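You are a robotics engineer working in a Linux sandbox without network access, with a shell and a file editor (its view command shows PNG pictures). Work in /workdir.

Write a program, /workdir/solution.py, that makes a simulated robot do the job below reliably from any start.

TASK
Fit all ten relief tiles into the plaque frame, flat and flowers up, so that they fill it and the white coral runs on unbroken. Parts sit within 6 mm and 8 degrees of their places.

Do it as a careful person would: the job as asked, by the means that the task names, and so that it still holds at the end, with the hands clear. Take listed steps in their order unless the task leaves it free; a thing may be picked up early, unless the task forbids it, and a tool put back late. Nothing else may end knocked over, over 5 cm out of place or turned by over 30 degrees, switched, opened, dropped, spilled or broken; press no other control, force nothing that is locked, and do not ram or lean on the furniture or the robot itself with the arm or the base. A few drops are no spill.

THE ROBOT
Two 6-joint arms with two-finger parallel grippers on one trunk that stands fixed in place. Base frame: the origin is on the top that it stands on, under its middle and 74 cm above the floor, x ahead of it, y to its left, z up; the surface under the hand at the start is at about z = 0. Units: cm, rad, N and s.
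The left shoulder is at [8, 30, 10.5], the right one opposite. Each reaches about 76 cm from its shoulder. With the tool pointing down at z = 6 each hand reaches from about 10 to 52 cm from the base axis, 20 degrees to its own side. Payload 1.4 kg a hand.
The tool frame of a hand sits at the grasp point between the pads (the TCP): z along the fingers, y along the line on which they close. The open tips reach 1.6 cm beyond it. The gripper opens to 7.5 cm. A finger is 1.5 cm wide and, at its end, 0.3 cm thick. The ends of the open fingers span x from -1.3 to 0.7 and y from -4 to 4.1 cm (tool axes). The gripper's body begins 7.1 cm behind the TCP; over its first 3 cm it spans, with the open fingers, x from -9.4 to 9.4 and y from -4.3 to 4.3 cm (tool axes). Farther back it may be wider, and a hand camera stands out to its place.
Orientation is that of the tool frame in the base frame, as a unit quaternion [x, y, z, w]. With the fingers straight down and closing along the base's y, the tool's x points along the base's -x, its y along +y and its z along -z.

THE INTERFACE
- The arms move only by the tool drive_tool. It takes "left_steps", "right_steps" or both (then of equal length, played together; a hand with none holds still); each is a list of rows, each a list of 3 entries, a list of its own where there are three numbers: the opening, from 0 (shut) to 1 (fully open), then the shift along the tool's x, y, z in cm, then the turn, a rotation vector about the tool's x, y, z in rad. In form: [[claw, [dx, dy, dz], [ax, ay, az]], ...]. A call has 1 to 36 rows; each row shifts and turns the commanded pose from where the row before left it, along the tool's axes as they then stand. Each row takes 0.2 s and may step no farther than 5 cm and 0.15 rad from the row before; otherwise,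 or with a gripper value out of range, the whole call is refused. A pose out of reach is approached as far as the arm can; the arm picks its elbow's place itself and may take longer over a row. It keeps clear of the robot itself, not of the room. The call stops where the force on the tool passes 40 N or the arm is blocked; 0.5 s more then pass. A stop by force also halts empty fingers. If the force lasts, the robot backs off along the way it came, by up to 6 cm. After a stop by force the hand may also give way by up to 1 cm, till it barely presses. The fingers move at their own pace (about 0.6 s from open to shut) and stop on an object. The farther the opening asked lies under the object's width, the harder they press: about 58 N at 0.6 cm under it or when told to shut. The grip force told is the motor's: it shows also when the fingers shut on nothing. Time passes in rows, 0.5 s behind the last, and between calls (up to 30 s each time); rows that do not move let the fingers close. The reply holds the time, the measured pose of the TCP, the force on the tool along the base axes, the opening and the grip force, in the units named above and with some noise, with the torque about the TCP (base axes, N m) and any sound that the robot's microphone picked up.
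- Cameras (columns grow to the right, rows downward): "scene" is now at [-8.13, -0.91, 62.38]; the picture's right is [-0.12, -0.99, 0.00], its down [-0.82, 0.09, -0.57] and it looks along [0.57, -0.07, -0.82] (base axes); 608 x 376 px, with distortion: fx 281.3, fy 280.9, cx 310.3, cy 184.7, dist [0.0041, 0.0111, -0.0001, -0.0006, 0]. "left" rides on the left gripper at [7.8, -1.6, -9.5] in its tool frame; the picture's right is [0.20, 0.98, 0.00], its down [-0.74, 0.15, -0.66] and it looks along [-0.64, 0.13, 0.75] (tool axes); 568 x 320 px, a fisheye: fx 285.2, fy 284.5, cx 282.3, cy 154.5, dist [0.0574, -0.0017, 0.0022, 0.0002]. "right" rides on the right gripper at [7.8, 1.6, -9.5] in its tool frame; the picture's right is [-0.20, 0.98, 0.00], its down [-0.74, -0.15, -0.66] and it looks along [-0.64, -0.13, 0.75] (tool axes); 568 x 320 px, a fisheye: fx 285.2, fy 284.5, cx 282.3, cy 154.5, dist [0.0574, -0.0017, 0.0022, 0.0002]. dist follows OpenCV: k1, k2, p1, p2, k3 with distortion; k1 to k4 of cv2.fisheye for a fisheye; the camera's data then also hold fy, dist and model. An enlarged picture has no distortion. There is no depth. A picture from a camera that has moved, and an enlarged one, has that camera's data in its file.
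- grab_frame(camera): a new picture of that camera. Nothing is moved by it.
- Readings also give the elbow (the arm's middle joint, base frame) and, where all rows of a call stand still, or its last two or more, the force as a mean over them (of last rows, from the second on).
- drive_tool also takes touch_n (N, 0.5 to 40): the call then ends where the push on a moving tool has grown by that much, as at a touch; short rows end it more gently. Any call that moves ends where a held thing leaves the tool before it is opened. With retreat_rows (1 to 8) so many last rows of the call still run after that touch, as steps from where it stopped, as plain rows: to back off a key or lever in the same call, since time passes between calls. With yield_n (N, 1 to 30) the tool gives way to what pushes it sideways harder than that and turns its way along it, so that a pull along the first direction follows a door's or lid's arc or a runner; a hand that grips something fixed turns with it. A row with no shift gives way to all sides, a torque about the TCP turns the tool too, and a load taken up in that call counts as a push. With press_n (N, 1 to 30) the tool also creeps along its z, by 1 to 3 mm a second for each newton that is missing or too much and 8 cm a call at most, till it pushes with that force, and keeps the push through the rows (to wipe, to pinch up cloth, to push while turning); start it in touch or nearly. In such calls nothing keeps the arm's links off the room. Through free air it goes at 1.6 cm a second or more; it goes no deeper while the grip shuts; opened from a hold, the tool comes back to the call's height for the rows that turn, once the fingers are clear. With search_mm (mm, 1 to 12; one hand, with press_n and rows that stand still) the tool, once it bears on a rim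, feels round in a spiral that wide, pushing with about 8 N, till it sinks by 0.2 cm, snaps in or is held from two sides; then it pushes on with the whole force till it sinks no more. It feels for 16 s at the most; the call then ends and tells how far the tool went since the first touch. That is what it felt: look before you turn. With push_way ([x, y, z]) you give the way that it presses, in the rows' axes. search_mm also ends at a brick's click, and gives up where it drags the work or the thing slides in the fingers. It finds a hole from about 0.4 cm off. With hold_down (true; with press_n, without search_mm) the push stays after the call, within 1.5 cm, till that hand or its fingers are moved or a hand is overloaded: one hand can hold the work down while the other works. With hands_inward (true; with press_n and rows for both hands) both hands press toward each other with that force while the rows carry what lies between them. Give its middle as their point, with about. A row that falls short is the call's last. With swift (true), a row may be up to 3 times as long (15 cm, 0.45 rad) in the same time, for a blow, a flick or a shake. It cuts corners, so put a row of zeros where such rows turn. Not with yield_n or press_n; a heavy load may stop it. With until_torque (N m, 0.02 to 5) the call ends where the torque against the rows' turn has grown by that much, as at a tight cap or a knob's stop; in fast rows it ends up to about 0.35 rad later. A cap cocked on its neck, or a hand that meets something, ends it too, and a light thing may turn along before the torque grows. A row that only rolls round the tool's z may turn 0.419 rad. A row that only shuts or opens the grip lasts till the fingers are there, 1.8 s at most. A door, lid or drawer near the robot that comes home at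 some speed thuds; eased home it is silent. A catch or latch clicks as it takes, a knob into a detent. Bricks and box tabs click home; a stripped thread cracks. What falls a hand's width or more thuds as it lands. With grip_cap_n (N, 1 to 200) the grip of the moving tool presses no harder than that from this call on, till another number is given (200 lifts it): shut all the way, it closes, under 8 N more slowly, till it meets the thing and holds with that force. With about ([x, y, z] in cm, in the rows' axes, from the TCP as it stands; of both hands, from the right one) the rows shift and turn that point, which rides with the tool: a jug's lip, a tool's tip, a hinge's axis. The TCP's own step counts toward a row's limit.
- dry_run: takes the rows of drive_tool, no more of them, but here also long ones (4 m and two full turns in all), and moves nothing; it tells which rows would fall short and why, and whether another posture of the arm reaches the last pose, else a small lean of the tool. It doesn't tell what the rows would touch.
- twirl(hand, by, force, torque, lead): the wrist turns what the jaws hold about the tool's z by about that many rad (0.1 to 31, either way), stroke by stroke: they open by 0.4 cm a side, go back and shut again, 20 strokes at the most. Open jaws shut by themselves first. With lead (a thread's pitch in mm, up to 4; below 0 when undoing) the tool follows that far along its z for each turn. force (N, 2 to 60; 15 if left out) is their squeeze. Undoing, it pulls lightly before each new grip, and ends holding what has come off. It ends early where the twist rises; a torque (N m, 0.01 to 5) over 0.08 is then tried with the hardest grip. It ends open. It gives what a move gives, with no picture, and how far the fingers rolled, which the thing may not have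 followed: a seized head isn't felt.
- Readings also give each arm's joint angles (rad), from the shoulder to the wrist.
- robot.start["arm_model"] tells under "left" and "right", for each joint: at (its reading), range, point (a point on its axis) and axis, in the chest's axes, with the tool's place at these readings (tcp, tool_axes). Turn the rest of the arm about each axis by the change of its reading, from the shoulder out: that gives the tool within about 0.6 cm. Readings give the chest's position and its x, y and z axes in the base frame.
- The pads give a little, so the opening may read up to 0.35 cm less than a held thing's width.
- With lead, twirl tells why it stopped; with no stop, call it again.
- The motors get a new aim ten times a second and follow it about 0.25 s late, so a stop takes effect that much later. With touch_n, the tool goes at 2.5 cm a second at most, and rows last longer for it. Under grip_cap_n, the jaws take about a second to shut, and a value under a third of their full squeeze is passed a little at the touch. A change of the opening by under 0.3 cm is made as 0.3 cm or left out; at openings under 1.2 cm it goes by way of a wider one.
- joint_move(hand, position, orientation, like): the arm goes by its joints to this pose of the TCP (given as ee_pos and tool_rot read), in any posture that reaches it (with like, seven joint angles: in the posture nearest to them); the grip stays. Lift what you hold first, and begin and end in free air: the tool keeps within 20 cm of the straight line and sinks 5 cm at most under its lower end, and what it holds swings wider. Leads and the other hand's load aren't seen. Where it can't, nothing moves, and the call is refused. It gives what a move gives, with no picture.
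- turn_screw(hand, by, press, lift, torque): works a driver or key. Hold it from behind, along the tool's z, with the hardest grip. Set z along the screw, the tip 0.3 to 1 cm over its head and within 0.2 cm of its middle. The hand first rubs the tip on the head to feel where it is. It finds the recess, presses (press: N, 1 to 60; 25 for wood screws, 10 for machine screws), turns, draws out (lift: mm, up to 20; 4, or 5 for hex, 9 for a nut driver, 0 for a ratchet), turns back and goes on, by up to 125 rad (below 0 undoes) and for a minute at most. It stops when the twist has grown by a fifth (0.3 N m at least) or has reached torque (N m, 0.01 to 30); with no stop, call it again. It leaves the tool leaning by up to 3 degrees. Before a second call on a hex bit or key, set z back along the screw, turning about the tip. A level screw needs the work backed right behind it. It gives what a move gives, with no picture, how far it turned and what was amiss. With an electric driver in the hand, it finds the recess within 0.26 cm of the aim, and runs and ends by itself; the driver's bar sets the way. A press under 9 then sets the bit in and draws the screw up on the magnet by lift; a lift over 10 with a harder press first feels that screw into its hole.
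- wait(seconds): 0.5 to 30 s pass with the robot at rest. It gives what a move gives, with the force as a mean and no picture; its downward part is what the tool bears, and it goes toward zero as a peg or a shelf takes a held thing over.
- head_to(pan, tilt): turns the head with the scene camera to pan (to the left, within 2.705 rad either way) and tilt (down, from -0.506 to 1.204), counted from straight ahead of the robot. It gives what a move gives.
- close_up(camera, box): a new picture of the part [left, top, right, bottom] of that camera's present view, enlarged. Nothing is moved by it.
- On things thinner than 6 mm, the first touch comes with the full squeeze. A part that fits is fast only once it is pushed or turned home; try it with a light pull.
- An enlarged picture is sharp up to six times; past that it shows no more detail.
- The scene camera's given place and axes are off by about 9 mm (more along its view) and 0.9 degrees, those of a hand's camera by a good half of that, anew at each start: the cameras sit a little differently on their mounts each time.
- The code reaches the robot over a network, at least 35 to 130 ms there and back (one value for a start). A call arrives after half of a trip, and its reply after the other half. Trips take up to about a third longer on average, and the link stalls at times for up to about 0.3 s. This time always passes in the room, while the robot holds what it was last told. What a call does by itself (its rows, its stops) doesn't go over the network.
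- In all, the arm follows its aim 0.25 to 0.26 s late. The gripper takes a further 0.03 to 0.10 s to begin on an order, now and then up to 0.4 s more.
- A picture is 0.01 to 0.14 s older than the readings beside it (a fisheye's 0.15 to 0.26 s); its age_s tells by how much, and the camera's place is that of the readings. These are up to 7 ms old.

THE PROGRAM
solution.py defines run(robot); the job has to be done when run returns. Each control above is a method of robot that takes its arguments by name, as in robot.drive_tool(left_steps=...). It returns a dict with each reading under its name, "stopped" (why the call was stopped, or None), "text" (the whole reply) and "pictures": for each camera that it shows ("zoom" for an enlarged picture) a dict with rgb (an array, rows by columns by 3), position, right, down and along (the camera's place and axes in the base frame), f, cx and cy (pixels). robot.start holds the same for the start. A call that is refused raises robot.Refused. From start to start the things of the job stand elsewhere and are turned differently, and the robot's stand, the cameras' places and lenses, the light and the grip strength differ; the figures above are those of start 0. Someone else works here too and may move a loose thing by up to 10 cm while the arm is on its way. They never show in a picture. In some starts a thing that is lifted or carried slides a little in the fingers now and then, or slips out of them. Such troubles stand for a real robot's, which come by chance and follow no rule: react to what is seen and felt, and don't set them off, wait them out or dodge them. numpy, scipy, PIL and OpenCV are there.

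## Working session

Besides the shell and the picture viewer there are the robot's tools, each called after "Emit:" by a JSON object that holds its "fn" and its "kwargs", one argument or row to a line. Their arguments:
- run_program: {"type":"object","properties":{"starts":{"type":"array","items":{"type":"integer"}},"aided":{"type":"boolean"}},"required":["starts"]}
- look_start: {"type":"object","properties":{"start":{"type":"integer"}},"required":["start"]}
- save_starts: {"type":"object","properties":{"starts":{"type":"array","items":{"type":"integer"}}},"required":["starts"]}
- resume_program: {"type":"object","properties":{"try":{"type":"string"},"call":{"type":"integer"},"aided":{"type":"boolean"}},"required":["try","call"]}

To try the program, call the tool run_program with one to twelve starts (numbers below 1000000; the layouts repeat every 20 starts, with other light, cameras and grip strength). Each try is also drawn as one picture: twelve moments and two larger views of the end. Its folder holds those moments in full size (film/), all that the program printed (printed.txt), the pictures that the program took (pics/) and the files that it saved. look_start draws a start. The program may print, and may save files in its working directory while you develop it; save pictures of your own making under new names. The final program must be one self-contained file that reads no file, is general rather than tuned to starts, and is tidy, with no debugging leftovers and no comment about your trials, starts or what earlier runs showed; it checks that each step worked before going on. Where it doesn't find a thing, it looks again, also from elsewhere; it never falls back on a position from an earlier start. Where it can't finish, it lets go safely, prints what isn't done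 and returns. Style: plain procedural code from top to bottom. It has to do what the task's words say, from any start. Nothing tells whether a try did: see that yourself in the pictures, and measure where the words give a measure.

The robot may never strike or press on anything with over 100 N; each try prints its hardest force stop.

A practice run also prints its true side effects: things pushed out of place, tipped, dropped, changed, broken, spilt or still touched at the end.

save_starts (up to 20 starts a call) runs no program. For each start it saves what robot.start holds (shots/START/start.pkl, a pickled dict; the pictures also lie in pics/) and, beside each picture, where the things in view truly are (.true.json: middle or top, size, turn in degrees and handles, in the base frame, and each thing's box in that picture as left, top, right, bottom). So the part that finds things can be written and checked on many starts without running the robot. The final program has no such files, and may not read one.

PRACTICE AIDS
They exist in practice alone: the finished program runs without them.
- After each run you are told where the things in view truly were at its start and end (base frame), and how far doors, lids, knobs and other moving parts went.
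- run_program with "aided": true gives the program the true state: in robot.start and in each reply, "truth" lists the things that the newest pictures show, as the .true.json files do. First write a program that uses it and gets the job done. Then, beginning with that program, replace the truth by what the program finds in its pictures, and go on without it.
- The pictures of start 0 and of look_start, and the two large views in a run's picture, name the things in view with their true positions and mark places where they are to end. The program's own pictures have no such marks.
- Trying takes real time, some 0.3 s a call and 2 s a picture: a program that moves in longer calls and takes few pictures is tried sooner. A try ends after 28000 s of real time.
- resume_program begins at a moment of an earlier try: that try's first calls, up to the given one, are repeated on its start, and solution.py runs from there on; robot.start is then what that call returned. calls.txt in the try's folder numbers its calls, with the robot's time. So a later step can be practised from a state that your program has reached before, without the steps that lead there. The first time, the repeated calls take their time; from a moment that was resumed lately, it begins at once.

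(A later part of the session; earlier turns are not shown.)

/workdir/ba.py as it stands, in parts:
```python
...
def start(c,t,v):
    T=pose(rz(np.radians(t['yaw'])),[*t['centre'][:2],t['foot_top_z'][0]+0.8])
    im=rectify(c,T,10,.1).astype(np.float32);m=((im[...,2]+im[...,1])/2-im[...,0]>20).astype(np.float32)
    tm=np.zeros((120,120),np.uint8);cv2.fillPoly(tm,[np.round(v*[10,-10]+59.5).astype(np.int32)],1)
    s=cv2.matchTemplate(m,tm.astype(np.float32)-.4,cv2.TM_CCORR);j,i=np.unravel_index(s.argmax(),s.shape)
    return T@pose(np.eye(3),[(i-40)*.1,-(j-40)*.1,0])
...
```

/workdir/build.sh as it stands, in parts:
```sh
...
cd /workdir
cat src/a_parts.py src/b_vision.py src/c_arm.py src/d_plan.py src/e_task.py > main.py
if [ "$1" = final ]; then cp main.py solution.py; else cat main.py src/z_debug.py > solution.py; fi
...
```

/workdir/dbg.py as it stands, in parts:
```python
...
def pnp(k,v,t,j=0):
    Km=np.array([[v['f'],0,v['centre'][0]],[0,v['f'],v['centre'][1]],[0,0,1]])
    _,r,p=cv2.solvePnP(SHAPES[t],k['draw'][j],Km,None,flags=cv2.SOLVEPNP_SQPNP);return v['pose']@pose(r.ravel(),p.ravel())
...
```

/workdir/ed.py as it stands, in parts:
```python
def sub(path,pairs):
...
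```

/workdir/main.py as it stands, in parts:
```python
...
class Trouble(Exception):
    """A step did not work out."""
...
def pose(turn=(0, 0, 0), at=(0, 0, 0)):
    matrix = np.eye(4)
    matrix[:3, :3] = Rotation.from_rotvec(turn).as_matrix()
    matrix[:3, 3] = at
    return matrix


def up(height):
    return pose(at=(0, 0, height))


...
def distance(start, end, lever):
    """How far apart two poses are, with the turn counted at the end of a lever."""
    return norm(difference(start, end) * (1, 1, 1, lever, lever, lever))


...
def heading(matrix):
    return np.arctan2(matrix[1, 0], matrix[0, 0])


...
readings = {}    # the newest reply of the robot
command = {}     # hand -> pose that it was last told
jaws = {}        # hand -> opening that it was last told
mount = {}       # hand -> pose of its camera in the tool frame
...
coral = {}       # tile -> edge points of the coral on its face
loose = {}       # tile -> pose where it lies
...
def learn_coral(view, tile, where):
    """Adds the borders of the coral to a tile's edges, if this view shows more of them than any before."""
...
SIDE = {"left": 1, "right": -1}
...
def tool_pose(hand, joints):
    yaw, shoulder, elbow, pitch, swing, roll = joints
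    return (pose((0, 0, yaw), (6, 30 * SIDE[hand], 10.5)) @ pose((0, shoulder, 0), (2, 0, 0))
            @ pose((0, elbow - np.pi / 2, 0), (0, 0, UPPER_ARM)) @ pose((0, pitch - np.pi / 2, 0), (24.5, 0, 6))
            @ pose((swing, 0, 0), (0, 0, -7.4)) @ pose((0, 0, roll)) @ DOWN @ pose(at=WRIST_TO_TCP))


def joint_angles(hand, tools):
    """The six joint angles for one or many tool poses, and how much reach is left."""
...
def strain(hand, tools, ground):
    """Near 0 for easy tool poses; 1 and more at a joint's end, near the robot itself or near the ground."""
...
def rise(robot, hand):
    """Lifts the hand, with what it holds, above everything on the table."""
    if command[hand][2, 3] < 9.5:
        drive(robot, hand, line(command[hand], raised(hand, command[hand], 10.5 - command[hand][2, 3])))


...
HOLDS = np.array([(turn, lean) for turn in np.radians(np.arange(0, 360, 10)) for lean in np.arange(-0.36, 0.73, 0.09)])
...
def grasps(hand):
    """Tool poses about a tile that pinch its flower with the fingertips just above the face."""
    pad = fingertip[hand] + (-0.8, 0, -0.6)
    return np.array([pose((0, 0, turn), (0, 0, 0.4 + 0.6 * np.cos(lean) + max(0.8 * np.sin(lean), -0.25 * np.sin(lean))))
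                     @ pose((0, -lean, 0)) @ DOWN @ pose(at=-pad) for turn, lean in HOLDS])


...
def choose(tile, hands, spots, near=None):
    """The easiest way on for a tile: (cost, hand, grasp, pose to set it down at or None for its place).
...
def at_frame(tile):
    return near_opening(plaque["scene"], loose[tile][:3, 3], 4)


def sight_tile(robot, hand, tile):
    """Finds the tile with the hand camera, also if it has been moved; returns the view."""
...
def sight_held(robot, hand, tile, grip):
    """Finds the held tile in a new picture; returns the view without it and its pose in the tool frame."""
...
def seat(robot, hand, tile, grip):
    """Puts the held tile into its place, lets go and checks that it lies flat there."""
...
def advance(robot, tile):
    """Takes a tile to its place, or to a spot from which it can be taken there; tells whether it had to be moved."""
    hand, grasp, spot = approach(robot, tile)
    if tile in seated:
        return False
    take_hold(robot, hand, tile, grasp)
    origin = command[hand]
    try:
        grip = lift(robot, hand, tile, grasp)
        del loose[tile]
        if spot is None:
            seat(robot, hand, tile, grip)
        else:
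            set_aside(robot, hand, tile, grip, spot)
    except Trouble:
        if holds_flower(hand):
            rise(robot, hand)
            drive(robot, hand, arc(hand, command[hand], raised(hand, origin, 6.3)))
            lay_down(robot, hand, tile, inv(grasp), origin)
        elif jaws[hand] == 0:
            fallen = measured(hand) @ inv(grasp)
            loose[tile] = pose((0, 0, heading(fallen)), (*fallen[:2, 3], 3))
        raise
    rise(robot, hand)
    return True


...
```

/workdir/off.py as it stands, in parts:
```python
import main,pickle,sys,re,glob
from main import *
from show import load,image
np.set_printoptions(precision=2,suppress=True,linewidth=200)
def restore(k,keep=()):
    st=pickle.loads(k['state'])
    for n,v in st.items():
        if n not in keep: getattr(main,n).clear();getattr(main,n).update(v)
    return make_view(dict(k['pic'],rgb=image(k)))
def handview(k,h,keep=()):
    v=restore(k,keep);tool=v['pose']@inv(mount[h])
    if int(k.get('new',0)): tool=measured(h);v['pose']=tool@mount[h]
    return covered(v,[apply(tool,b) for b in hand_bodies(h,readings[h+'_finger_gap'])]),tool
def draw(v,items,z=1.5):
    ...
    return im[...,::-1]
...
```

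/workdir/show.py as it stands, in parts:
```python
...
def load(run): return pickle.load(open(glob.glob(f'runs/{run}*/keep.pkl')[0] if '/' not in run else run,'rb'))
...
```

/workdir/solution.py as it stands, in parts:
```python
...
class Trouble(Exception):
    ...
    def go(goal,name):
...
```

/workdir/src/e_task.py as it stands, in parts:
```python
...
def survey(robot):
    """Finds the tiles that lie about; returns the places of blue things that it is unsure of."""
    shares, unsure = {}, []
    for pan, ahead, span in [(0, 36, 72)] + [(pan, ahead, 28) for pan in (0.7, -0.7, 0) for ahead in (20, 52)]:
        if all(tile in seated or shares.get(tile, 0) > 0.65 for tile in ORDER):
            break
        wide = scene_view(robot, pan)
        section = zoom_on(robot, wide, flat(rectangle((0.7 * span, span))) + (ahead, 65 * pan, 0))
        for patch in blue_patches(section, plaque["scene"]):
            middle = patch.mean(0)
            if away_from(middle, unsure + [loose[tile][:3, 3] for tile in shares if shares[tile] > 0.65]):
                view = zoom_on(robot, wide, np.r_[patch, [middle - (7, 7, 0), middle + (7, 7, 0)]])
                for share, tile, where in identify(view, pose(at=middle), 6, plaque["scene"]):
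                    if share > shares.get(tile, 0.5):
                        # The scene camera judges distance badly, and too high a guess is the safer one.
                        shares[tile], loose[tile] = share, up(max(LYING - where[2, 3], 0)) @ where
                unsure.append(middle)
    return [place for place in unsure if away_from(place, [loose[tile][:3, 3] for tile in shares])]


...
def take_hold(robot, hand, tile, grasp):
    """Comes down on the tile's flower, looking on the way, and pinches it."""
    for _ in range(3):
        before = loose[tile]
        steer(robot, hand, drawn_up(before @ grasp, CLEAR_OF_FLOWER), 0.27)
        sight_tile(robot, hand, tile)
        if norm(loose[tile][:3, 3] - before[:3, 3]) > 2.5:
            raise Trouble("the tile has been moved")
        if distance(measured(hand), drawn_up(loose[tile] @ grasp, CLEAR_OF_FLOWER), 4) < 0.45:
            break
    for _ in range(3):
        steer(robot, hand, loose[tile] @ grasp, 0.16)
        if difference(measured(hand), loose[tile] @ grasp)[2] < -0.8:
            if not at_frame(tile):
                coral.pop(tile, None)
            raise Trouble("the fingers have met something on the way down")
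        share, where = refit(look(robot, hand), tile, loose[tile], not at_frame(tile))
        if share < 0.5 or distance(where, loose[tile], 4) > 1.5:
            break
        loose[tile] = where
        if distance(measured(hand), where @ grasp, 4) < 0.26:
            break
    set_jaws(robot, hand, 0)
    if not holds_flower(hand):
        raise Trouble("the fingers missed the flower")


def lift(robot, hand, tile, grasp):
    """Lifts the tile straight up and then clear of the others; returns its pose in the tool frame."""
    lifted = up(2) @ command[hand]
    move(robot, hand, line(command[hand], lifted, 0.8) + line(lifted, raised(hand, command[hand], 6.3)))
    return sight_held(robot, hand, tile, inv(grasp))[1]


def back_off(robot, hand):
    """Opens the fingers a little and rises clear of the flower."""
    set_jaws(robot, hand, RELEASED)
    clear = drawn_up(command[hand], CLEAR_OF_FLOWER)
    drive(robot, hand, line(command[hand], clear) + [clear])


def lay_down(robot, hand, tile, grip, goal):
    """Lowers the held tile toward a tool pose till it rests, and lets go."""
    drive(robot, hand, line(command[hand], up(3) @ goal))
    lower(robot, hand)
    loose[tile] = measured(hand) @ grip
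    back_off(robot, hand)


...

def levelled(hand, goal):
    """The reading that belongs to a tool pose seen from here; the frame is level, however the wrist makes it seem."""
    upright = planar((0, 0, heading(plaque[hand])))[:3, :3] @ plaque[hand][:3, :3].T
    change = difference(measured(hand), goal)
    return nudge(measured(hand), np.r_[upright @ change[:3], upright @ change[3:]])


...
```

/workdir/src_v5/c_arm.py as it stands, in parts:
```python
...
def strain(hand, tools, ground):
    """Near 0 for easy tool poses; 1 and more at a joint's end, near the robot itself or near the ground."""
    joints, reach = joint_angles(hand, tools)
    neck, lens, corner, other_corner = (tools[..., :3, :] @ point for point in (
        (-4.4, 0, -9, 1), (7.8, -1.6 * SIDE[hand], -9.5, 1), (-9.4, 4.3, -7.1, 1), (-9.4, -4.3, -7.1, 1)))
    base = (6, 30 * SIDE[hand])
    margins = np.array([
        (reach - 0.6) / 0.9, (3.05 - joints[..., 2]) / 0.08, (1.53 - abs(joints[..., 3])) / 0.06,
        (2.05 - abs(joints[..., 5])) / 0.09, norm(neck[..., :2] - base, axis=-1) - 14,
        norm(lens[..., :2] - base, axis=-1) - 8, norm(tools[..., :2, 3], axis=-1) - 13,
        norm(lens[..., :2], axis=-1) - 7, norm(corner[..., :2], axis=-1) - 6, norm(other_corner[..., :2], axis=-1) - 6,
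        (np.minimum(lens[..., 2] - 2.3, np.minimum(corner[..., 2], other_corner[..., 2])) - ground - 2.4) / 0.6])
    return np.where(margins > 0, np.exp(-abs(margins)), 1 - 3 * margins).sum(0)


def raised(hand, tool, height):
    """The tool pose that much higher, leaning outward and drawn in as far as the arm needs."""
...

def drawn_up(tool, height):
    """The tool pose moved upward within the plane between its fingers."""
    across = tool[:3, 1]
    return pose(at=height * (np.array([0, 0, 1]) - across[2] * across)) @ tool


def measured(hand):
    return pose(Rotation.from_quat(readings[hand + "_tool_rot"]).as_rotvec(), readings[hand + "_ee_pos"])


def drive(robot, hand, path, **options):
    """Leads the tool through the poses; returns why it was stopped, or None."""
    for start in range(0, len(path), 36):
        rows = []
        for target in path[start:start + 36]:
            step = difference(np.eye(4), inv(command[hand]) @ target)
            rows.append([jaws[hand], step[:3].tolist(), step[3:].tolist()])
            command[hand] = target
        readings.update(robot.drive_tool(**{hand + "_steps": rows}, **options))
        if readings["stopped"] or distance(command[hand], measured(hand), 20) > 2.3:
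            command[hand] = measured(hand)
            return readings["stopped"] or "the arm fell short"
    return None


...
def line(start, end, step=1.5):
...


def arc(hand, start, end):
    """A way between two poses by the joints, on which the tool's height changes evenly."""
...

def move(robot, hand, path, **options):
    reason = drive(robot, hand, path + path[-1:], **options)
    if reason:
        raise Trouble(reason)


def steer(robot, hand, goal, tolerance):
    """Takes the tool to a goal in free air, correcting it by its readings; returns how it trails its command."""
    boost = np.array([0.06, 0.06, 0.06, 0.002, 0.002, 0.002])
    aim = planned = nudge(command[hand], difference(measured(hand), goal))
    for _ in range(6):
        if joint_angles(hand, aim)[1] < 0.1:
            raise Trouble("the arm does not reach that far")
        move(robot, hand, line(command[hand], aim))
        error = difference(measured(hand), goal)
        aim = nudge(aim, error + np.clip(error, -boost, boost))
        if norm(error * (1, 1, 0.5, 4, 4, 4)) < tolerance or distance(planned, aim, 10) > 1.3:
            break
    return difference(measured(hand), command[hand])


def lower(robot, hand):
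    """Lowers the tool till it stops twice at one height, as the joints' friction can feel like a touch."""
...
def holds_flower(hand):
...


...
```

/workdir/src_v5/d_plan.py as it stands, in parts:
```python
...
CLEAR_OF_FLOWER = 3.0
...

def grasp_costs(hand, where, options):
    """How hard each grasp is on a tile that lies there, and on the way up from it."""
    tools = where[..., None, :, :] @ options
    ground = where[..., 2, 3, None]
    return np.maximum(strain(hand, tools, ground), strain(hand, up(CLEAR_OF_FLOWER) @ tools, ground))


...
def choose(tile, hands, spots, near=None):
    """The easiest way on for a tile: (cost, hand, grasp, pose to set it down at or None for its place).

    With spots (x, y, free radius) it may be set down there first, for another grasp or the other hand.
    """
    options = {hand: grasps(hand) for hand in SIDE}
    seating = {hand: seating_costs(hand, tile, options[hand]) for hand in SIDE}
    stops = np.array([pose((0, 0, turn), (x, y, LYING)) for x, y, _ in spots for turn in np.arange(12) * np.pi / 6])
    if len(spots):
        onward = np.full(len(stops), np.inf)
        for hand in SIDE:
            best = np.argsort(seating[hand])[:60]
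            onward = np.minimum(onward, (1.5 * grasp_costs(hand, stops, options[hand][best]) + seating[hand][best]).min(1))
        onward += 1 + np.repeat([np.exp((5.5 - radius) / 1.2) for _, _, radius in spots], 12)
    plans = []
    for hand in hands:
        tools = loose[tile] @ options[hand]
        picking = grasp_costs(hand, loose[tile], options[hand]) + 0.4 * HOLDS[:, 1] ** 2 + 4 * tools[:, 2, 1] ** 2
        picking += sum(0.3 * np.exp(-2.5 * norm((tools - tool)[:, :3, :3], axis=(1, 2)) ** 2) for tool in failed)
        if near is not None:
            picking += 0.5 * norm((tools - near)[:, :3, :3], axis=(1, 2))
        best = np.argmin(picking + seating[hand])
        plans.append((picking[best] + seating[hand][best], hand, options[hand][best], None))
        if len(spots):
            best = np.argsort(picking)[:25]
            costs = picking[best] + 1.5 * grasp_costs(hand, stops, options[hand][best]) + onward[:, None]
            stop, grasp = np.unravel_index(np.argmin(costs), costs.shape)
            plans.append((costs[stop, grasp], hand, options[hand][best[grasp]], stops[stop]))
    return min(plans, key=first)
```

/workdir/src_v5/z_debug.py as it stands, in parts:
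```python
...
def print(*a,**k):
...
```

```bash
cd /workdir && cut -c1-330 runs/021_start0/printed.txt | head -24; python3 - <<'E'
from main import *
np.set_printoptions(precision=2,suppress=True)
for q in [(0,0.7,1.2,1.1,0,0),(0,1.0,0.6,1.3,0,0),(0,0.7,0.6,1.2,0,0),(0,0.5,1.2,1.1,0,0),(0,0.5,1.1,1.6,0,0),(0,.7,.9,1.85,0,0)]: print(q,tool_pose('left',q)[:3,3])
E
```

```text
home q [ 0.   0.7  1.2  1.1  0.  -0. ] reach 5.83 err [-0.15 -0.17 -0.03 -0.    0.01  0.  ] None | left joints allow a turn about the tool's z of: [2.094, -2.094]
far q [ 0.   1.   0.6  1.3  0.  -0. ] reach 0.83 err [ 0.08  0.06 -0.07 -0.    0.    0.  ] None | left joints allow a turn about the tool's z of: [2.094, -2.094]
beyond 0.7 q [ 0.    1.1   0.41  1.39  0.   -0.  ] reach 0.19 err [ 2.92 -0.01 -0.56 -0.01 -0.11 -0.  ] stopped in row 3 (left hand): the force on the tool passed its limit at 40 N (the readings are from after the stop); the commanded pose is now the measured one | left joints allow a turn about the tool's z of: [2.094, -2.094] 
back q [ 0.   1.   0.6  1.3  0.  -0. ] reach 0.83 err [ 2.83 -0.08 -0.74 -0.01 -0.11 -0.  ] None | left joints allow a turn about the tool's z of: [2.094, -2.094] / stops so far: 1, the hardest at 40 N
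resync q [ 0.   1.   0.6  1.3  0.  -0. ] reach 0.83 err [ 0.53  0.01  0.35 -0.01 -0.02 -0.  ] None | left joints allow a turn about the tool's z of: [2.094, -2.094] / stops so far: 1, the hardest at 40 N
beyond 1.2 q [ 0.    1.18  0.24  1.48  0.   -0.  ] reach -0.28 err [ 2.5  -0.01 -1.11 -0.01 -0.1  -0.  ] stopped in row 3 (left hand): the force on the tool passed its limit at 70 N (the readings are from after the stop); the commanded pose is now the measured one | left hand out of reach, approached as far as the arm can: row 2
back q [ 0.   1.   0.6  1.3  0.  -0. ] reach 0.83 err [ 3.42  0.09 -1.58 -0.01 -0.09 -0.  ] stopped in row 1 (left hand): the force on the tool passed its limit at 40 N (the readings are from after the stop); the commanded pose is now the measured one | left joints allow a turn about the tool's z of: [2.094, -2.094] / stops so f
resync q [ 0.   1.   0.6  1.3  0.  -0. ] reach 0.83 err [ 0.62 -0.06  0.68 -0.   -0.03 -0.  ] None | left joints allow a turn about the tool's z of: [2.094, -2.094] / stops so far: 3, the hardest at 70 N
beyond 2.0 q [ 0.    1.19  0.24  1.47  0.   -0.  ] reach -1.02 err [-0.92 -0.04 -5.7  -0.01  0.07 -0.  ] stopped in row 3 (left hand): the force on the tool passed its limit at 77 N (the readings are from after the stop); the commanded pose is now the measured one | left hand out of reach, approached as far as the arm can: row 2
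back q [ 0.   1.   0.6  1.3  0.  -0. ] reach 0.83 err [-0.69  0.01 -7.99 -0.01  0.17 -0.  ] stopped in row 3 (left hand): the force on the tool passed its limit at 40 N (the readings are from after the stop); the commanded pose is now the measured one | left joints allow a turn about the tool's z of: [0.175, -0.175] / stops so f
resync q [ 0.   1.   0.6  1.3  0.  -0. ] reach 0.83 err [-0.01  0.06  0.99 -0.01  0.02 -0.  ] stopped in row 11 (left hand): the arm was blocked; the commanded pose is now the measured one | left joints allow a turn about the tool's z of: [0.0, 0.0] / stops so far: 6, the hardest at 77 N / stopped in row 11 (left hand): the arm 
beyond 4.0 q [ 0.    1.2   0.24  1.46  0.   -0.  ] reach -2.88 err [-3.85  0.02  1.1  -0.01  0.01 -0.  ] stopped in row 2 (left hand): the arm was blocked; the commanded pose is now the measured one | left hand out of reach, approached as far as the arm can: row 1 (row 1: joint 4 at its end (1 is at the shoulder); short by 0.3 c
back q [ 0.   1.   0.6  1.3  0.  -0. ] reach 0.83 err [-3.4  -0.07  1.3  -0.01 -0.02 -0.  ] None | left joints allow a turn about the tool's z of: [2.094, -2.094] / stops so far: 7, the hardest at 77 N
resync q [ 0.   1.   0.6  1.3  0.  -0. ] reach 0.83 err [ 0.29 -0.03  0.11 -0.   -0.02  0.  ] None | left joints allow a turn about the tool's z of: [2.094, -2.094] / stops so far: 7, the hardest at 77 N
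home q [ 0.   0.7  1.2  1.1  0.  -0. ] reach 5.83 err [-0.41 -0.01 -0.37 -0.    0.02  0.01] None | left joints allow a turn about the tool's z of: [2.094, -2.094] / stops so far: 7, the hardest at 77 N
pitch q [ 0.   0.7  0.9  1.6  0.  -0. ] reach 2.78 err [ 2.73 -0.02 -1.76  0.   -0.11  0.01] None | left hand out of reach, approached as far as the arm can: row 9 (row 9: joint 4 at its end (1 is at the shoulder); short by 0.8 cm and 0.017 rad) / left joints allow a turn about the tool's z of: [2.094, -2.094] / stops so far: 7,
home q [ 0.   0.7  1.2  1.1  0.  -0. ] reach 5.83 err [ 0.54  0.14 -1.27 -0.   -0.01  0.01] None | left joints allow a turn about the tool's z of: [2.094, -2.094] / stops so far: 7, the hardest at 77 N
resync q [ 0.   0.7  1.2  1.1  0.  -0. ] reach 5.83 err [ 0.01  0.05 -0.23 -0.   -0.01  0.  ] None | left joints allow a turn about the tool's z of: [2.094, -2.094] / stops so far: 7, the hardest at 77 N
pitch q [ 0.   0.7  0.9  1.7  0.  -0. ] reach 2.78 err [ 3.97  0.02 -2.92  0.   -0.17 -0.  ] None | left hand out of reach, approached as far as the arm can: row 9 (row 9: joint 4 at its end (1 is at the shoulder); short by 0.4 cm and 0.017 rad) / left joints allow a turn about the tool's z of: [2.094, -2.094] / stops so far: 7,
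home q [ 0.   0.7  1.2  1.1  0.  -0. ] reach 5.83 err [ 2.43 -0.07 -1.6   0.   -0.08 -0.  ] None | left joints allow a turn about the tool's z of: [2.094, -2.094] / stops so far: 7, the hardest at 77 N
resync q [ 0.   0.7  1.2  1.1  0.  -0. ] reach 5.83 err [-0.01  0.   -0.27  0.   -0.   -0.  ] None | left joints allow a turn about the tool's z of: [2.094, -2.094] / stops so far: 7, the hardest at 77 N
pitch q [ 0.    0.7   0.9   1.85  0.   -0.  ] reach 2.78 err [ 6.27 -0.02 -5.22 -0.   -0.27 -0.  ] None | left hand out of reach, approached as far as the arm can: row 10 (row 10: joint 4 at its end (1 is at the shoulder); short by 0.7 cm and 0.017 rad) / left joints allow a turn about the tool's z of: [2.094, -2.094] / stops so
home q [ 0.   0.7  1.2  1.1  0.  -0. ] reach 5.83 err [ 5.46 -0.15 -1.85 -0.01 -0.17 -0.  ] None | left joints allow a turn about the tool's z of: [2.094, -2.094] / stops so far: 7, the hardest at 77 N
resync q [ 0.   0.7  1.2  1.1  0.  -0. ] reach 5.83 err [ 0.82  0.   -0.78  0.   -0.02  0.  ] None | left joints allow a turn about the tool's z of: [2.094, -2.094] / stops so far: 7, the hardest at 77 N
(0, 0.7, 1.2, 1.1, 0, 0) [49.17 30.    4.04]
(0, 1.0, 0.6, 1.3, 0, 0) [56.36 30.    5.66]
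(0, 0.7, 0.6, 1.2, 0, 0) [57.87 30.   21.14]
(0, 0.5, 1.2, 1.1, 0, 0) [49.63 30.   12.35]
(0, 0.5, 1.1, 1.6, 0, 0) [39.53 30.   15.22]
(0, 0.7, 0.9, 1.85, 0, 0) [38.19 30.   14.41]
```

```bash
cd /workdir && cat pl.py | head -40; cat > /tmp/re.py <<'E'
import sys;sys.path.insert(0,'/workdir')
from dbg import *
for run,p,t,h in (('020_start42',212,3,'left'),('020_start35',94,8,'right'),('020_start35',104,8,'right')):
    K=load(run);k=K[p-1];v,tool=handview(k,h);w=pnp(k,v,t,-1);T=w@grasps(h);q,r=joint_angles(h,T)
    r1=joint_angles(h,up(3)@T)[1];T2=T.copy();T2[:,:3,3]+=3*T[:,:3,2]/T[:,2:3,2];r2=joint_angles(h,T2)[1]
    s=strain(h,T,w[2,3]);s2=strain(h,T2,w[2,3]);print(run,w[:3,3])
    for i in np.argsort(np.maximum(s,s2)+4*T[:,2,1]**2)[:6]: print(np.degrees(HOLDS[i]),q[i],'reach %.2f up %.2f axis %.2f strain %.2f %.2f'%(r[i],r1[i],r2[i],s[i],s2[i]),'lens z %.1f'%((T[i]@mount[h])[2,3]-w[2,3]))
E
python3 /tmp/re.py
```

```text
from dbg import *
import sys
run=sys.argv[1];K=load(run);ims=[]
hands={}
for w,l in events(run):
    if w and w[0]=='plaque': hands[int(w[1][1:])]=w[2]
for i in map(int,sys.argv[2:]):
    k=K[i-1];h=hands[i];v,tool=handview(k,h)
    st=pickle.loads(K[i]['state']);fr=st['plaque'][h]
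    v0=v
    if len(k['draw'])>2+len(seated):
        t=[t for t in ORDER if t not in seated and len(SHAPES[t])==len(k['draw'][0])][0];w=pnp(k,v,t);v=covered(v,[slab(t,w),apply(w,FLOWER)])
    fr,tiles,sh=fit_plaque(v,fr,False)
    for t,x in tiles.items(): seated[t]=x[0]
    parts=plaque_parts(v,fr);print(i,sh,{t:(round(x[1],2),round(x[2],2)) for t,x in tiles.items()})
    ims.append(dots(k,v,[(fr if p is None else fr@planar(p),e) for e,p in parts.values()],(930,560)))
sheet(ims)Traceback (most recent call last):
  File "/tmp/re.py", line 2, in <module>
    from dbg import *
  File "/workdir/dbg.py", line 1, in <module>
    from off import *
  File "/workdir/off.py", line 1, in <module>
    import main,pickle,sys,re,glob
  File "/workdir/main.py", line 10, in <module>
    import cv2
    import numpy
    from numpy.__config__ import show_config
    from numpy._core._multiarray_umath import (
    from . import (
    from .fromnumeric import any
    from . import _methods, overrides
    import pickle
    import re
  File "/tmp/re.py", line 4, in <module>
    K=load(run);k=K[p-1];v,tool=handview(k,h);w=pnp(k,v,t,-1);T=w@grasps(h);q,r=joint_angles(h,T)
NameError: name 'load' is not defined
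```

```bash
cd /workdir && mv /tmp/re.py /tmp/reach1.py && rm -rf /tmp/__pycache__ && python3 /tmp/reach1.py; ls *.py shots | head -70 | tr '\n' ' '
```

```text
020_start42 [47.77 58.53  1.37]
[190.    41.25] [0.61 0.86 0.94 1.03 0.03 0.24] reach 3.15 up 1.99 axis 2.88 strain 0.06 0.08 lens z 9.0
[180.    41.25] [ 0.64  0.84  0.99  0.98 -0.1   0.08] reach 3.57 up 2.41 axis 3.35 strain 0.04 0.05 lens z 8.9
[170.    41.25] [ 0.67  0.84  0.99  0.98 -0.22 -0.08] reach 3.60 up 2.45 axis 3.35 strain 0.04 0.05 lens z 8.7
[200.    41.25] [0.58 0.91 0.85 1.11 0.14 0.4 ] reach 2.35 up 1.21 axis 1.97 strain 0.14 0.22 lens z 8.9
[160.    41.25] [ 0.69  0.87  0.95  1.02 -0.34 -0.24] reach 3.23 up 2.10 axis 2.88 strain 0.06 0.08 lens z 8.4
[150.    41.25] [ 0.72  0.93  0.86  1.11 -0.46 -0.42] reach 2.44 up 1.35 axis 1.92 strain 0.13 0.24 lens z 7.9
020_start35 [55.25 -0.95 -0.63]
[350.   36.1] [0.52 0.94 0.94 0.72 0.06 0.05] reach 3.14 up 2.21 axis 3.90 strain 0.16 0.03 lens z 6.2
[340.   36.1] [ 0.54  0.95  0.93  0.72 -0.05 -0.11] reach 3.06 up 2.13 axis 3.82 strain 0.16 0.03 lens z 6.2
[ 0.  36.1] [0.5  0.96 0.91 0.75 0.17 0.21] reach 2.88 up 1.95 axis 3.57 strain 0.18 0.04 lens z 6.1
[330.   36.1] [ 0.56  0.97  0.88  0.77 -0.17 -0.27] reach 2.65 up 1.72 axis 3.32 strain 0.20 0.05 lens z 6.1
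[10.  36.1] [0.48 1.   0.84 0.82 0.28 0.38] reach 2.28 up 1.36 axis 2.83 strain 0.27 0.08 lens z 6.1
[320.   36.1] [ 0.58  1.02  0.79  0.86 -0.27 -0.43] reach 1.91 up 0.99 axis 2.41 strain 0.34 0.13 lens z 6.1
020_start35 [55.23 -0.79 -0.8 ]
[350.    41.25] [0.52 0.93 0.99 0.67 0.05 0.03] reach 3.55 up 2.63 axis 4.41 strain 0.18 0.02 lens z 5.9
[340.    41.25] [ 0.55  0.93  0.97  0.68 -0.07 -0.12] reach 3.42 up 2.51 axis 4.27 strain 0.19 0.02 lens z 5.9
[ 0.   41.25] [0.5  0.94 0.96 0.7  0.18 0.19] reach 3.28 up 2.36 axis 4.07 strain 0.20 0.02 lens z 5.9
[330.    41.25] [ 0.58  0.96  0.91  0.73 -0.2  -0.28] reach 2.90 up 1.99 axis 3.63 strain 0.24 0.04 lens z 5.8
[10.   41.25] [0.47 0.98 0.88 0.77 0.31 0.35] reach 2.60 up 1.70 axis 3.23 strain 0.28 0.05 lens z 5.8
[320.    41.25] [ 0.6   1.02  0.8   0.84 -0.32 -0.44] reach 1.99 up 1.09 axis 2.53 strain 0.42 0.12 lens z 5.7
an.py ba.py ba2.py ba3.py body.py crop.py dbg.py ed.py exp.py fing.py fr.py idf.py kin.py lag.py lib0.py main.py mkexp.py off.py order.py outl.py pl.py po.py proto.py rect.py rep.py rp.py rp2.py sh1.py show.py solution.py sp.py sq.py t.py t1.py t2.py t3.py t4.py t5.py t6.py v0.py vis0.py x_drop.py  shots: 0 1 10 11 12 13 14 15 16 17 18 19 2 3 4 5 6 7 8 9 
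```

```bash
cd /workdir && grep -h "fell short \[" runs/0{16,17,18,20}_*/log.txt | cut -c1-150; python3 - <<'E'
import pickle
s=pickle.load(open('shots/0/start.pkl','rb'));print([j['range'] for j in s['arm_model']['left']['joints']] if 'joints' in s['arm_model']['left'] else s['arm_model']['left'])
E
grep -h "force on the tool passed" -B3 runs/020_start39/log.txt | grep -v PRINT | cut -c1-200; head -20 sp.py
```

```text
1315.9 c1100   STOP left the arm fell short [-0.24  0.2  -1.45  0.02 -0.08  0.02] [-0.73  1.05  0.65  1.72 -0.38  0.93]
1395.2 c1171   STOP left the arm fell short [-0.44 -0.61  1.06 -0.11 -0.02  0.01] [-0.84  1.02  0.73  1.66 -0.    1.15]
1402.8 c1173   STOP left the arm fell short [-0.1   0.31  2.19  0.07  0.03 -0.01] [ 0.66  0.7   1.02  1.41 -0.14  1.71]
1522.4 c1278   STOP left the arm fell short [-0.52 -1.    1.44 -0.07  0.03  0.01] [-0.76  0.46  1.68  1.13  0.13  0.22]
1756.9 c1483   STOP left the arm fell short [ 1.41  0.64  0.47  0.05 -0.08 -0.01] [-0.64  0.26  1.92  0.91 -0.17  0.44]
2086.8 c1794   STOP left the arm fell short [ 0.4  -0.45  0.83 -0.03  0.02 -0.1 ] [-0.77 -0.24  2.48  0.51  0.25  2.1 ]
2126.9 c1812   STOP left the arm fell short [ 0.51  1.44  0.31  0.06 -0.01  0.06] [-0.93  0.18  1.97  0.86  0.09 -0.73]
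2515.7 c2127   STOP left the arm fell short [-1.13  1.22 -0.32  0.05  0.06 -0.02] [-0.76  0.2   1.89  0.91  0.24  1.11]
2635.2 c2221   STOP left the arm fell short [ 0.33 -1.59  0.94 -0.07 -0.02  0.02] [-0.77  0.39  1.72  1.21  0.32  1.1 ]
2824.5 c2397   STOP left the arm fell short [ 1.67  0.41  0.78 -0.01 -0.06 -0.03] [-0.76 -0.18  2.39  0.63  0.15  2.09]
2949.7 c2525   STOP left the arm fell short [-1.31  1.09  0.59  0.04  0.06 -0.  ] [-0.75  0.24  1.88  0.91  0.25  1.07]
3032.8 c2577   STOP left the arm fell short [ 4.8   1.97 -2.56 -0.02 -0.04 -0.17] [ 2.3   0.55  1.15  1.25 -0.   -0.  ]
3076.6 c2617   STOP right the arm fell short [ 1.18  0.7   1.48  0.05 -0.08 -0.  ] [ 1.07  0.54  1.49  0.77 -0.08 -0.17]
3078.4 c2618   STOP right the arm fell short [-0.97 -0.76 -1.59 -0.05  0.07  0.  ] [ 1.08  0.48  1.31  0.93 -0.12 -0.15]
3085.8 c2624   STOP right the arm fell short [-0.14  0.01 -2.34  0.   -0.   -0.  ] [ 1.02  1.08  0.24  1.74  0.03 -0.14]
3269.6 c2785   STOP left the arm fell short [ 1.    1.19  0.44  0.05 -0.07 -0.02] [-0.61  0.42  1.72  1.1  -0.27  0.33]
3277.4 c2790   STOP left the arm fell short [-0.82 -1.01 -0.48 -0.06  0.07  0.02] [-0.78  0.3   1.67  1.18 -0.06 -0.55]
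{'at': [0.00454, 0.42848, 0.0, 1.35944, 1.34495, 1.56696, 0.00838], 'range': [[-2.58309, 3.01942], [-1.53589, 2.05949], [0.0, 0.0], [0.03491, 3.05433], [-1.53589, 1.53589], [0.03491, 3.10669], [-2.05949, 2.05949]], 'point': [[6.0, 30.0, -4.09], [8.0, 29.99, 0.0], [8.0, 29.99, 0.0], [18.97, 29.94, 24.02], [44.19, 29.83, 24.6], [48.2, 29.81, 17.23], [44.28, 29.82, 13.67]], 'axis': [[0.0, 0.0, -1.0], [0.0045, 1.0, 0.0], [0.0, 0.0, 0.0], [0.0045, 1.0, 0.0], [0.0045, 1.0, 0.0], [1.0, -0.0045, 0.0087], [-0.0087, 0.0039, 1.0]], 'slides': [False, False, False, False, False, False, False], 'tcp': [39.99, 29.75, 0.53], 'tool_axes': [[-1.0, -0.004, -0.0087], [-0.0039, 1.0, -0.004], [0.0087, -0.0039, -1.0]]}
 495.2 c358   sight 5 p109 share 0.83/6 [ 28.58   9.56   2.6    5.96 -89.02] in tips [-0.36 -0.07  3.31] F [0.9, -0.2, 0.8] 90
 501.0 c363     steer 5 err [ 0.12 -0.19  0.08 -0.41 -0.39 -0.08] trail [ 0.9  -0.44 -0.91 -1.02 -1.57 -0.21]
 501.0 c365     refit 5 p110 0.81 [-0.11  0.34 -0.49  1.07  1.1   0.26]
 503.2 c367   STOP left stopped in row 2 (left hand): the force on the tool passed its limit at 46 N (the readings [-0.97  0.03  2.1  -0.    0.02 -0.01] [-0.82  0.29  1.91  0.84  0.02 -0.55]
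--
1770.0 c1499     refit 5 p398 0.91 [-0.11  0.19 -0.22  0.57  0.41  0.07]
1771.2 c1500     steer 1 err [ 0.05  0.11 -0.17  0.44 -0.02  0.08] trail [ 0.87 -0.23 -0.62 -0.53 -2.08 -0.49]
1771.2 c1502     refit 5 p399 0.91 [-0.05  0.   -0.19  0.27 -0.02 -0.15]
1772.8 c1503   STOP left stopped in row 1 (left hand): the force on the tool passed its limit at 52 N (the readings [-0.76 -0.09  0.95 -0.01  0.03  0.01] [-0.78  0.27  1.9   0.86 -0.01 -0.3 ]
--
2274.1 c1884   sight 5 p496 share 0.85/6 [ 28.68   9.65   2.5    6.56 -92.81] in tips [-0.17  0.18  3.28] F [-0.6, 0.6, 0.7] 90
2278.9 c1888     steer 4 err [ 0.3  -0.13  0.08 -0.29 -0.47  0.2 ] trail [ 0.8   0.18 -0.65  0.71 -1.46 -0.36]
2278.9 c1890     refit 5 p497 0.73 [-0.2   0.31 -0.52  1.72  0.32  0.02]
2280.4 c1891   STOP left stopped in row 2 (left hand): the force on the tool passed its limit at 41 N (the readings [-0.76 -0.58  1.57 -0.04  0.03  0.  ] [-0.8   0.28  1.91  0.86  0.02 -0.48]
--
3598.4 c3115   sight 5 p806 share 0.83/6 [ 28.46   9.48   2.66   5.79 -90.02] in tips [-0.37  0.02  3.22] F [0.7, 0.9, 0.6] 90
3603.2 c3119     steer 4 err [ 0.23 -0.2   0.03 -0.37 -0.64 -0.02] trail [ 0.77 -0.39 -0.9  -1.23 -1.39 -0.93]
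3603.2 c3121     refit 5 p807 0.82 [-0.06  0.4  -0.39  1.26  0.55  0.25]
3605.7 c3123   STOP left stopped in row 2 (left hand): the force on the tool passed its limit at 40 N (the readings [-1.08 -0.11  1.81 -0.01  0.04  0.01] [-0.83  0.27  1.92  0.84  0.03 -0.58]
from dbg import *
import time
cv2.setNumThreads(1)
out=[]
for run in sys.argv[1:]:
    K=load(run);h=None;seen=set()
    for w,l in events(run):
        if w and w[0] in('refit','sight'):
            t=int(w[1]);i=int(w[2][1:])
            if i in seen: continue
            seen.add(i);k=K[i-1];v=restore(k);h=min(SIDE,key=lambda h:norm(measured(h)[:3,3]-v['pose'][:3,3]))
            v,tool=handview(k,h)
            if t not in loose or at_frame(t): continue
            if run=='016_start11' and t==5 and i<219: coral.pop(5,None)
            t0=time.time();s,wh=refit(v,t,loose[t],True);dt=time.time()-t0
            r=(s,wh)
            if s<0.7:
                f,_,th=next((x for x in identify(v,pose(at=loose[t][:3,3]),14,plaque.get(h,plaque['scene'])) if x[1]==t),(0,0,None));r=max(r,(f,th),key=first)
            if r[1] is None: print(run,i,t,"none",s);continue
            old=pickle.loads(K[min(i,len(K)-1)]['state'])['loose'].get(t)
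```

```bash
cd /workdir && cat ed.py && cat > /tmp/e1.py <<'E'
import sys;sys.path.insert(0,'/workdir')
from ed import sub
sub('src/c_arm.py',[
("(reach - 0.6) / 0.9,","(reach - 1.3) / 0.7,"),
(("def drawn_up(tool, height):","def measured(hand):"),'''def drawn_up(tools, height, slant=1):
    """One or many tool poses that much higher, drawn back along the fingers or, with no slant, straight up."""
    moved = tools.copy()
    moved[..., :3, 3] += height * tools[..., :3, 2] / np.minimum(tools[..., 2:3, 2], -0.5) * (slant, slant, 1)
    return moved


'''),
('''        if readings["stopped"] or distance(command[hand], measured(hand), 20) > 2.3:
            command[hand] = measured(hand)
            return''','''        if readings["stopped"] or distance(command[hand], measured(hand), 20) > 2.3:
            # Low down, the hand may just be held up by what it touches; its command then stands.
            if readings["stopped"] or measured(hand)[2, 3] > 8:
                command[hand] = measured(hand)
            return'''),
('''def move(robot, hand, path, **options):
    reason = drive(robot, hand, path + path[-1:], **options)
''','''def move(robot, hand, path):
    """Drives along a path that has to succeed. A stretched arm feels forces that are not there, so that is refused."""
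    joints, reach = joint_angles(hand, path[-1])
    if reach < 0.4 or abs(joints[3]) > 1.6 or abs(joints[5]) > 2.13:
        raise Trouble("the arm does not reach that far")
    reason = drive(robot, hand, path + path[-1:])
'''),
('''        if joint_angles(hand, aim)[1] < 0.1:
            raise Trouble("the arm does not reach that far")
''',''),
])
sub('src/d_plan.py',[
("def grasp_costs(hand, where, options):","def grasp_costs(hand, where, options, slant=0):"),
("strain(hand, up(CLEAR_OF_FLOWER) @ tools, ground))","strain(hand, drawn_up(tools, CLEAR_OF_FLOWER, slant), ground))"),
("grasp_costs(hand, loose[tile], options[hand]) + 0.4","grasp_costs(hand, loose[tile], options[hand], 1) + 0.4"),
])
sub('src/e_task.py',[
('''                        # The scene camera judges''','''                        if share > 0.65:
                            # From afar, an error in the tile's tilt hardly distorts the coral.
                            learn_coral(view, tile, where)
                        # The scene camera judges'''),
("distance(where, loose[tile], 4) > 1.5:","distance(where, loose[tile], 4) > 1:"),
(("def lift(robot","def back_off("),""),
(("def lay_down(","def levelled("),'''def lay_down(robot, hand, tile, grip, above):
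    """Carries the held tile to a tool pose above its resting place, lowers it till it rests, and lets go."""
    drive(robot, hand, arc(hand, command[hand], raised(hand, above, 3.5)))
    drive(robot, hand, line(command[hand], above))
    if not holds_flower(hand):
        raise Trouble("the tile has left the fingers")
    lower(robot, hand)
    loose[tile] = measured(hand) @ grip
    back_off(robot, hand)


'''),
])
E
python3 /tmp/e1.py; grep -n "move(robot" src/*.py | grep -v "def move" | cut -c1-170
```

```text
def sub(path,pairs):
    s=open(path).read()
    for a,b in pairs:
        if isinstance(a,tuple):
            i=s.index(a[0]);j=s.index(a[1],i) if a[1] else len(s);s=s[:i]+b+s[j:]
        else:
            assert s.count(a)==1,(a,s.count(a));s=s.replace(a,b)
    open(path,'w').write(s)
src/c_arm.py:130:        move(robot, hand, line(command[hand], aim))
src/e_task.py:227:    move(robot, hand, path + line(path[-1], goal))
src/e_task.py:233:    move(robot, hand, arc(hand, command[hand], raised(hand, frame @ in_frame(tile, 0) @ inv(grip), 5.3)))
src/e_task.py:258:                move(robot, hand, line(command[hand], up(hover - heights.min()) @ command[hand]))
src/e_task.py:287:        move(robot, hand, arc(hand, command[hand], raised(hand, before, 7.5)))
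```

```bash
cd /workdir && cat > /tmp/e2.py <<'E'
import sys;sys.path.insert(0,'/workdir')
from ed import sub
sub('src/e_task.py',[
(("def lay_down(","def levelled("),'''def lay_down(robot, hand, tile, grip, above):
    """Lowers the held tile from a tool pose above its resting place till it rests, and lets go."""
    drive(robot, hand, line(command[hand], above))
    lower(robot, hand)
    loose[tile] = measured(hand) @ grip
    back_off(robot, hand)


def set_aside(robot, hand, tile, grip, spot):
    """Lays the held tile on a free spot and looks how it lies."""
    move(robot, hand, arc(hand, command[hand], raised(hand, spot @ inv(grip), 6.5)))
    if not holds_flower(hand):
        raise Trouble("the tile has left the fingers")
    lay_down(robot, hand, tile, grip, up(3) @ spot @ inv(grip))
    sight_tile(robot, hand, tile)


'''),
(("    origin = command[hand]\n","            loose[tile] = pose((0, 0, heading(fallen))"),'''    grip, lifted = inv(grasp), drawn_up(command[hand], 2.5, not at_frame(tile))
    del loose[tile]
    try:
        move(robot, hand, line(command[hand], lifted, 0.8) + line(lifted, raised(hand, lifted, 3.8)))
        if spot is None:
            seat(robot, hand, tile, sight_held(robot, hand, tile, grip)[1])
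        else:
            set_aside(robot, hand, tile, grip, spot)
    except Trouble:
        if holds_flower(hand):
            rise(robot, hand)
            drive(robot, hand, arc(hand, command[hand], raised(hand, lifted, 3.8)))
            lay_down(robot, hand, tile, grip, lifted)
        elif jaws[hand] == 0:
            fallen = measured(hand) @ grip
'''),
])
E
python3 /tmp/e2.py; ./build.sh; sed -n '/^def advance/,/^def let_go/p' main.py
cat > /tmp/pl2.py <<'E'
import sys;sys.path.insert(0,'/workdir')
from dbg import *
import os,importlib.util,types
old=types.ModuleType('old');exec(''.join(open('src_v5/'+f).read() for f in('a_parts.py','b_vision.py','c_arm.py','d_plan.py','e_task.py')),old.__dict__)
D=pickle.load(open('/tmp/col.pkl','rb'));seen=set()
spots=[(x,y,6) for x in (18,26,34) for y in (-30,-15,0,15,30)]
for run,(sc,hv) in D.items():
    n=int(run.split('start')[1])%20
    if n in seen: continue
    seen.add(n);s=''
    for t,L in hv.items():
        kind,h,k,sh=L[min(1,len(L)-1)];restore(k)
        if t not in loose: continue
        for nm in('plaque','loose','mount','fingertip'): getattr(old,nm).clear();getattr(old,nm).update(getattr(main,nm))
        r=[]
        for M in (old,main):
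            c=M.choose(t,SIDE,[])
            if c[0]>1.6: c=M.choose(t,SIDE,spots)
            T=loose[t]@c[2];r.append((c[0],c[1][0],np.degrees(np.arcsin(-c[2][2,0])),joint_angles(c[1],T)[1],joint_angles(c[1],M.drawn_up(T,3))[1],c[3] is not None))
        if min(r[0][4],r[1][4])<2 or r[0][5]!=r[1][5] or r[1][0]>2.5: print(n,t,loose[t][:3,3],*['| %.2f %s lean %.0f reach %.1f %.1f aside %d'%x for x in r])
print(sorted(seen))
E
python3 /tmp/pl2.py
```

```text
def advance(robot, tile):
    """Takes a tile to its place, or to a spot from which it can be taken there; tells whether it had to be moved."""
    hand, grasp, spot = approach(robot, tile)
    if tile in seated:
        return False
    take_hold(robot, hand, tile, grasp)
    grip, lifted = inv(grasp), drawn_up(command[hand], 2.5, not at_frame(tile))
    del loose[tile]
    try:
        move(robot, hand, line(command[hand], lifted, 0.8) + line(lifted, raised(hand, lifted, 3.8)))
        if spot is None:
            seat(robot, hand, tile, sight_held(robot, hand, tile, grip)[1])
        else:
            set_aside(robot, hand, tile, grip, spot)
    except Trouble:
        if holds_flower(hand):
            rise(robot, hand)
            drive(robot, hand, arc(hand, command[hand], raised(hand, lifted, 3.8)))
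            lay_down(robot, hand, tile, grip, lifted)
        elif jaws[hand] == 0:
            fallen = measured(hand) @ grip
            loose[tile] = pose((0, 0, heading(fallen)), (*fallen[:2, 3], 3))
        raise
    rise(robot, hand)
    return True


def let_go(robot):
11 6 [ 17.31 -27.31   1.72] | 2.99 l lean 31 reach 2.8 2.1 aside 1 | 3.03 l lean 31 reach 2.8 3.5 aside 1
13 3 [47.03 55.03  1.1 ] | 0.58 l lean 10 reach 2.9 1.7 aside 0 | 0.58 l lean 10 reach 2.9 2.2 aside 0
6 4 [57.03 25.22  0.88] | 1.55 l lean -15 reach 2.4 1.3 aside 0 | 1.59 l lean -15 reach 4.1 3.2 aside 0
6 3 [55.07 50.86  1.  ] | 3.01 l lean 36 reach 2.9 1.9 aside 1 | 2.87 l lean 36 reach 2.9 3.0 aside 1
15 8 [53.87 -0.33 -0.58] | 2.96 r lean 31 reach 1.7 0.8 aside 1 | 2.71 r lean 31 reach 1.7 2.1 aside 1
0 4 [59.23 -2.1   0.98] | 2.50 r lean 31 reach 2.1 1.1 aside 1 | 2.29 r lean 31 reach 2.1 2.8 aside 1
2 7 [ 30.49 -14.95   2.98] | 1.21 l lean -10 reach 2.8 1.6 aside 0 | 1.28 l lean -15 reach 3.8 2.8 aside 0
4 8 [ 52.05 -22.66   1.  ] | 1.62 r lean -15 reach 4.8 3.5 aside 0 | 1.76 r lean 21 reach 5.3 4.8 aside 1
4 9 [48.27 -7.27  2.1 ] | 1.37 l lean -10 reach 1.8 0.9 aside 0 | 1.56 l lean -10 reach 1.8 1.3 aside 0
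5 3 [56.84 53.2   1.93] | 3.51 l lean 36 reach 2.6 1.6 aside 1 | 3.43 l lean 36 reach 2.6 3.1 aside 1
8 8 [55.23 -2.72  1.54] | 2.07 r lean 26 reach 3.0 2.0 aside 1 | 1.95 r lean 26 reach 3.0 3.4 aside 1
10 5 [55.09 -8.8   1.36] | 0.79 r lean -10 reach 2.8 1.9 aside 0 | 0.82 r lean -10 reach 2.8 2.0 aside 0
10 8 [ 56.39 -29.47   0.84] | 0.72 r lean 5 reach 2.9 1.9 aside 0 | 0.84 r lean 10 reach 2.2 1.7 aside 0
10 9 [ 52.64 -50.48   1.37] | 1.39 r lean -15 reach 2.9 1.8 aside 0 | 1.53 r lean -15 reach 2.9 1.9 aside 0
14 4 [54.05 11.1   2.17] | 1.11 l lean -10 reach 2.5 1.5 aside 0 | 1.35 l lean -10 reach 2.5 1.6 aside 0
18 4 [54.12 -0.61  1.05] | 2.25 l lean 31 reach 2.6 1.6 aside 1 | 2.09 l lean 31 reach 2.6 3.1 aside 1
18 8 [ 53.27 -12.34   1.84] | 3.41 r lean 36 reach 3.2 2.1 aside 1 | 3.30 r lean 36 reach 3.2 3.0 aside 1
[0, 1, 2, 3, 4, 5, 6, 7, 8, 9, 10, 11, 12, 13, 14, 15, 16, 17, 18, 19]
```

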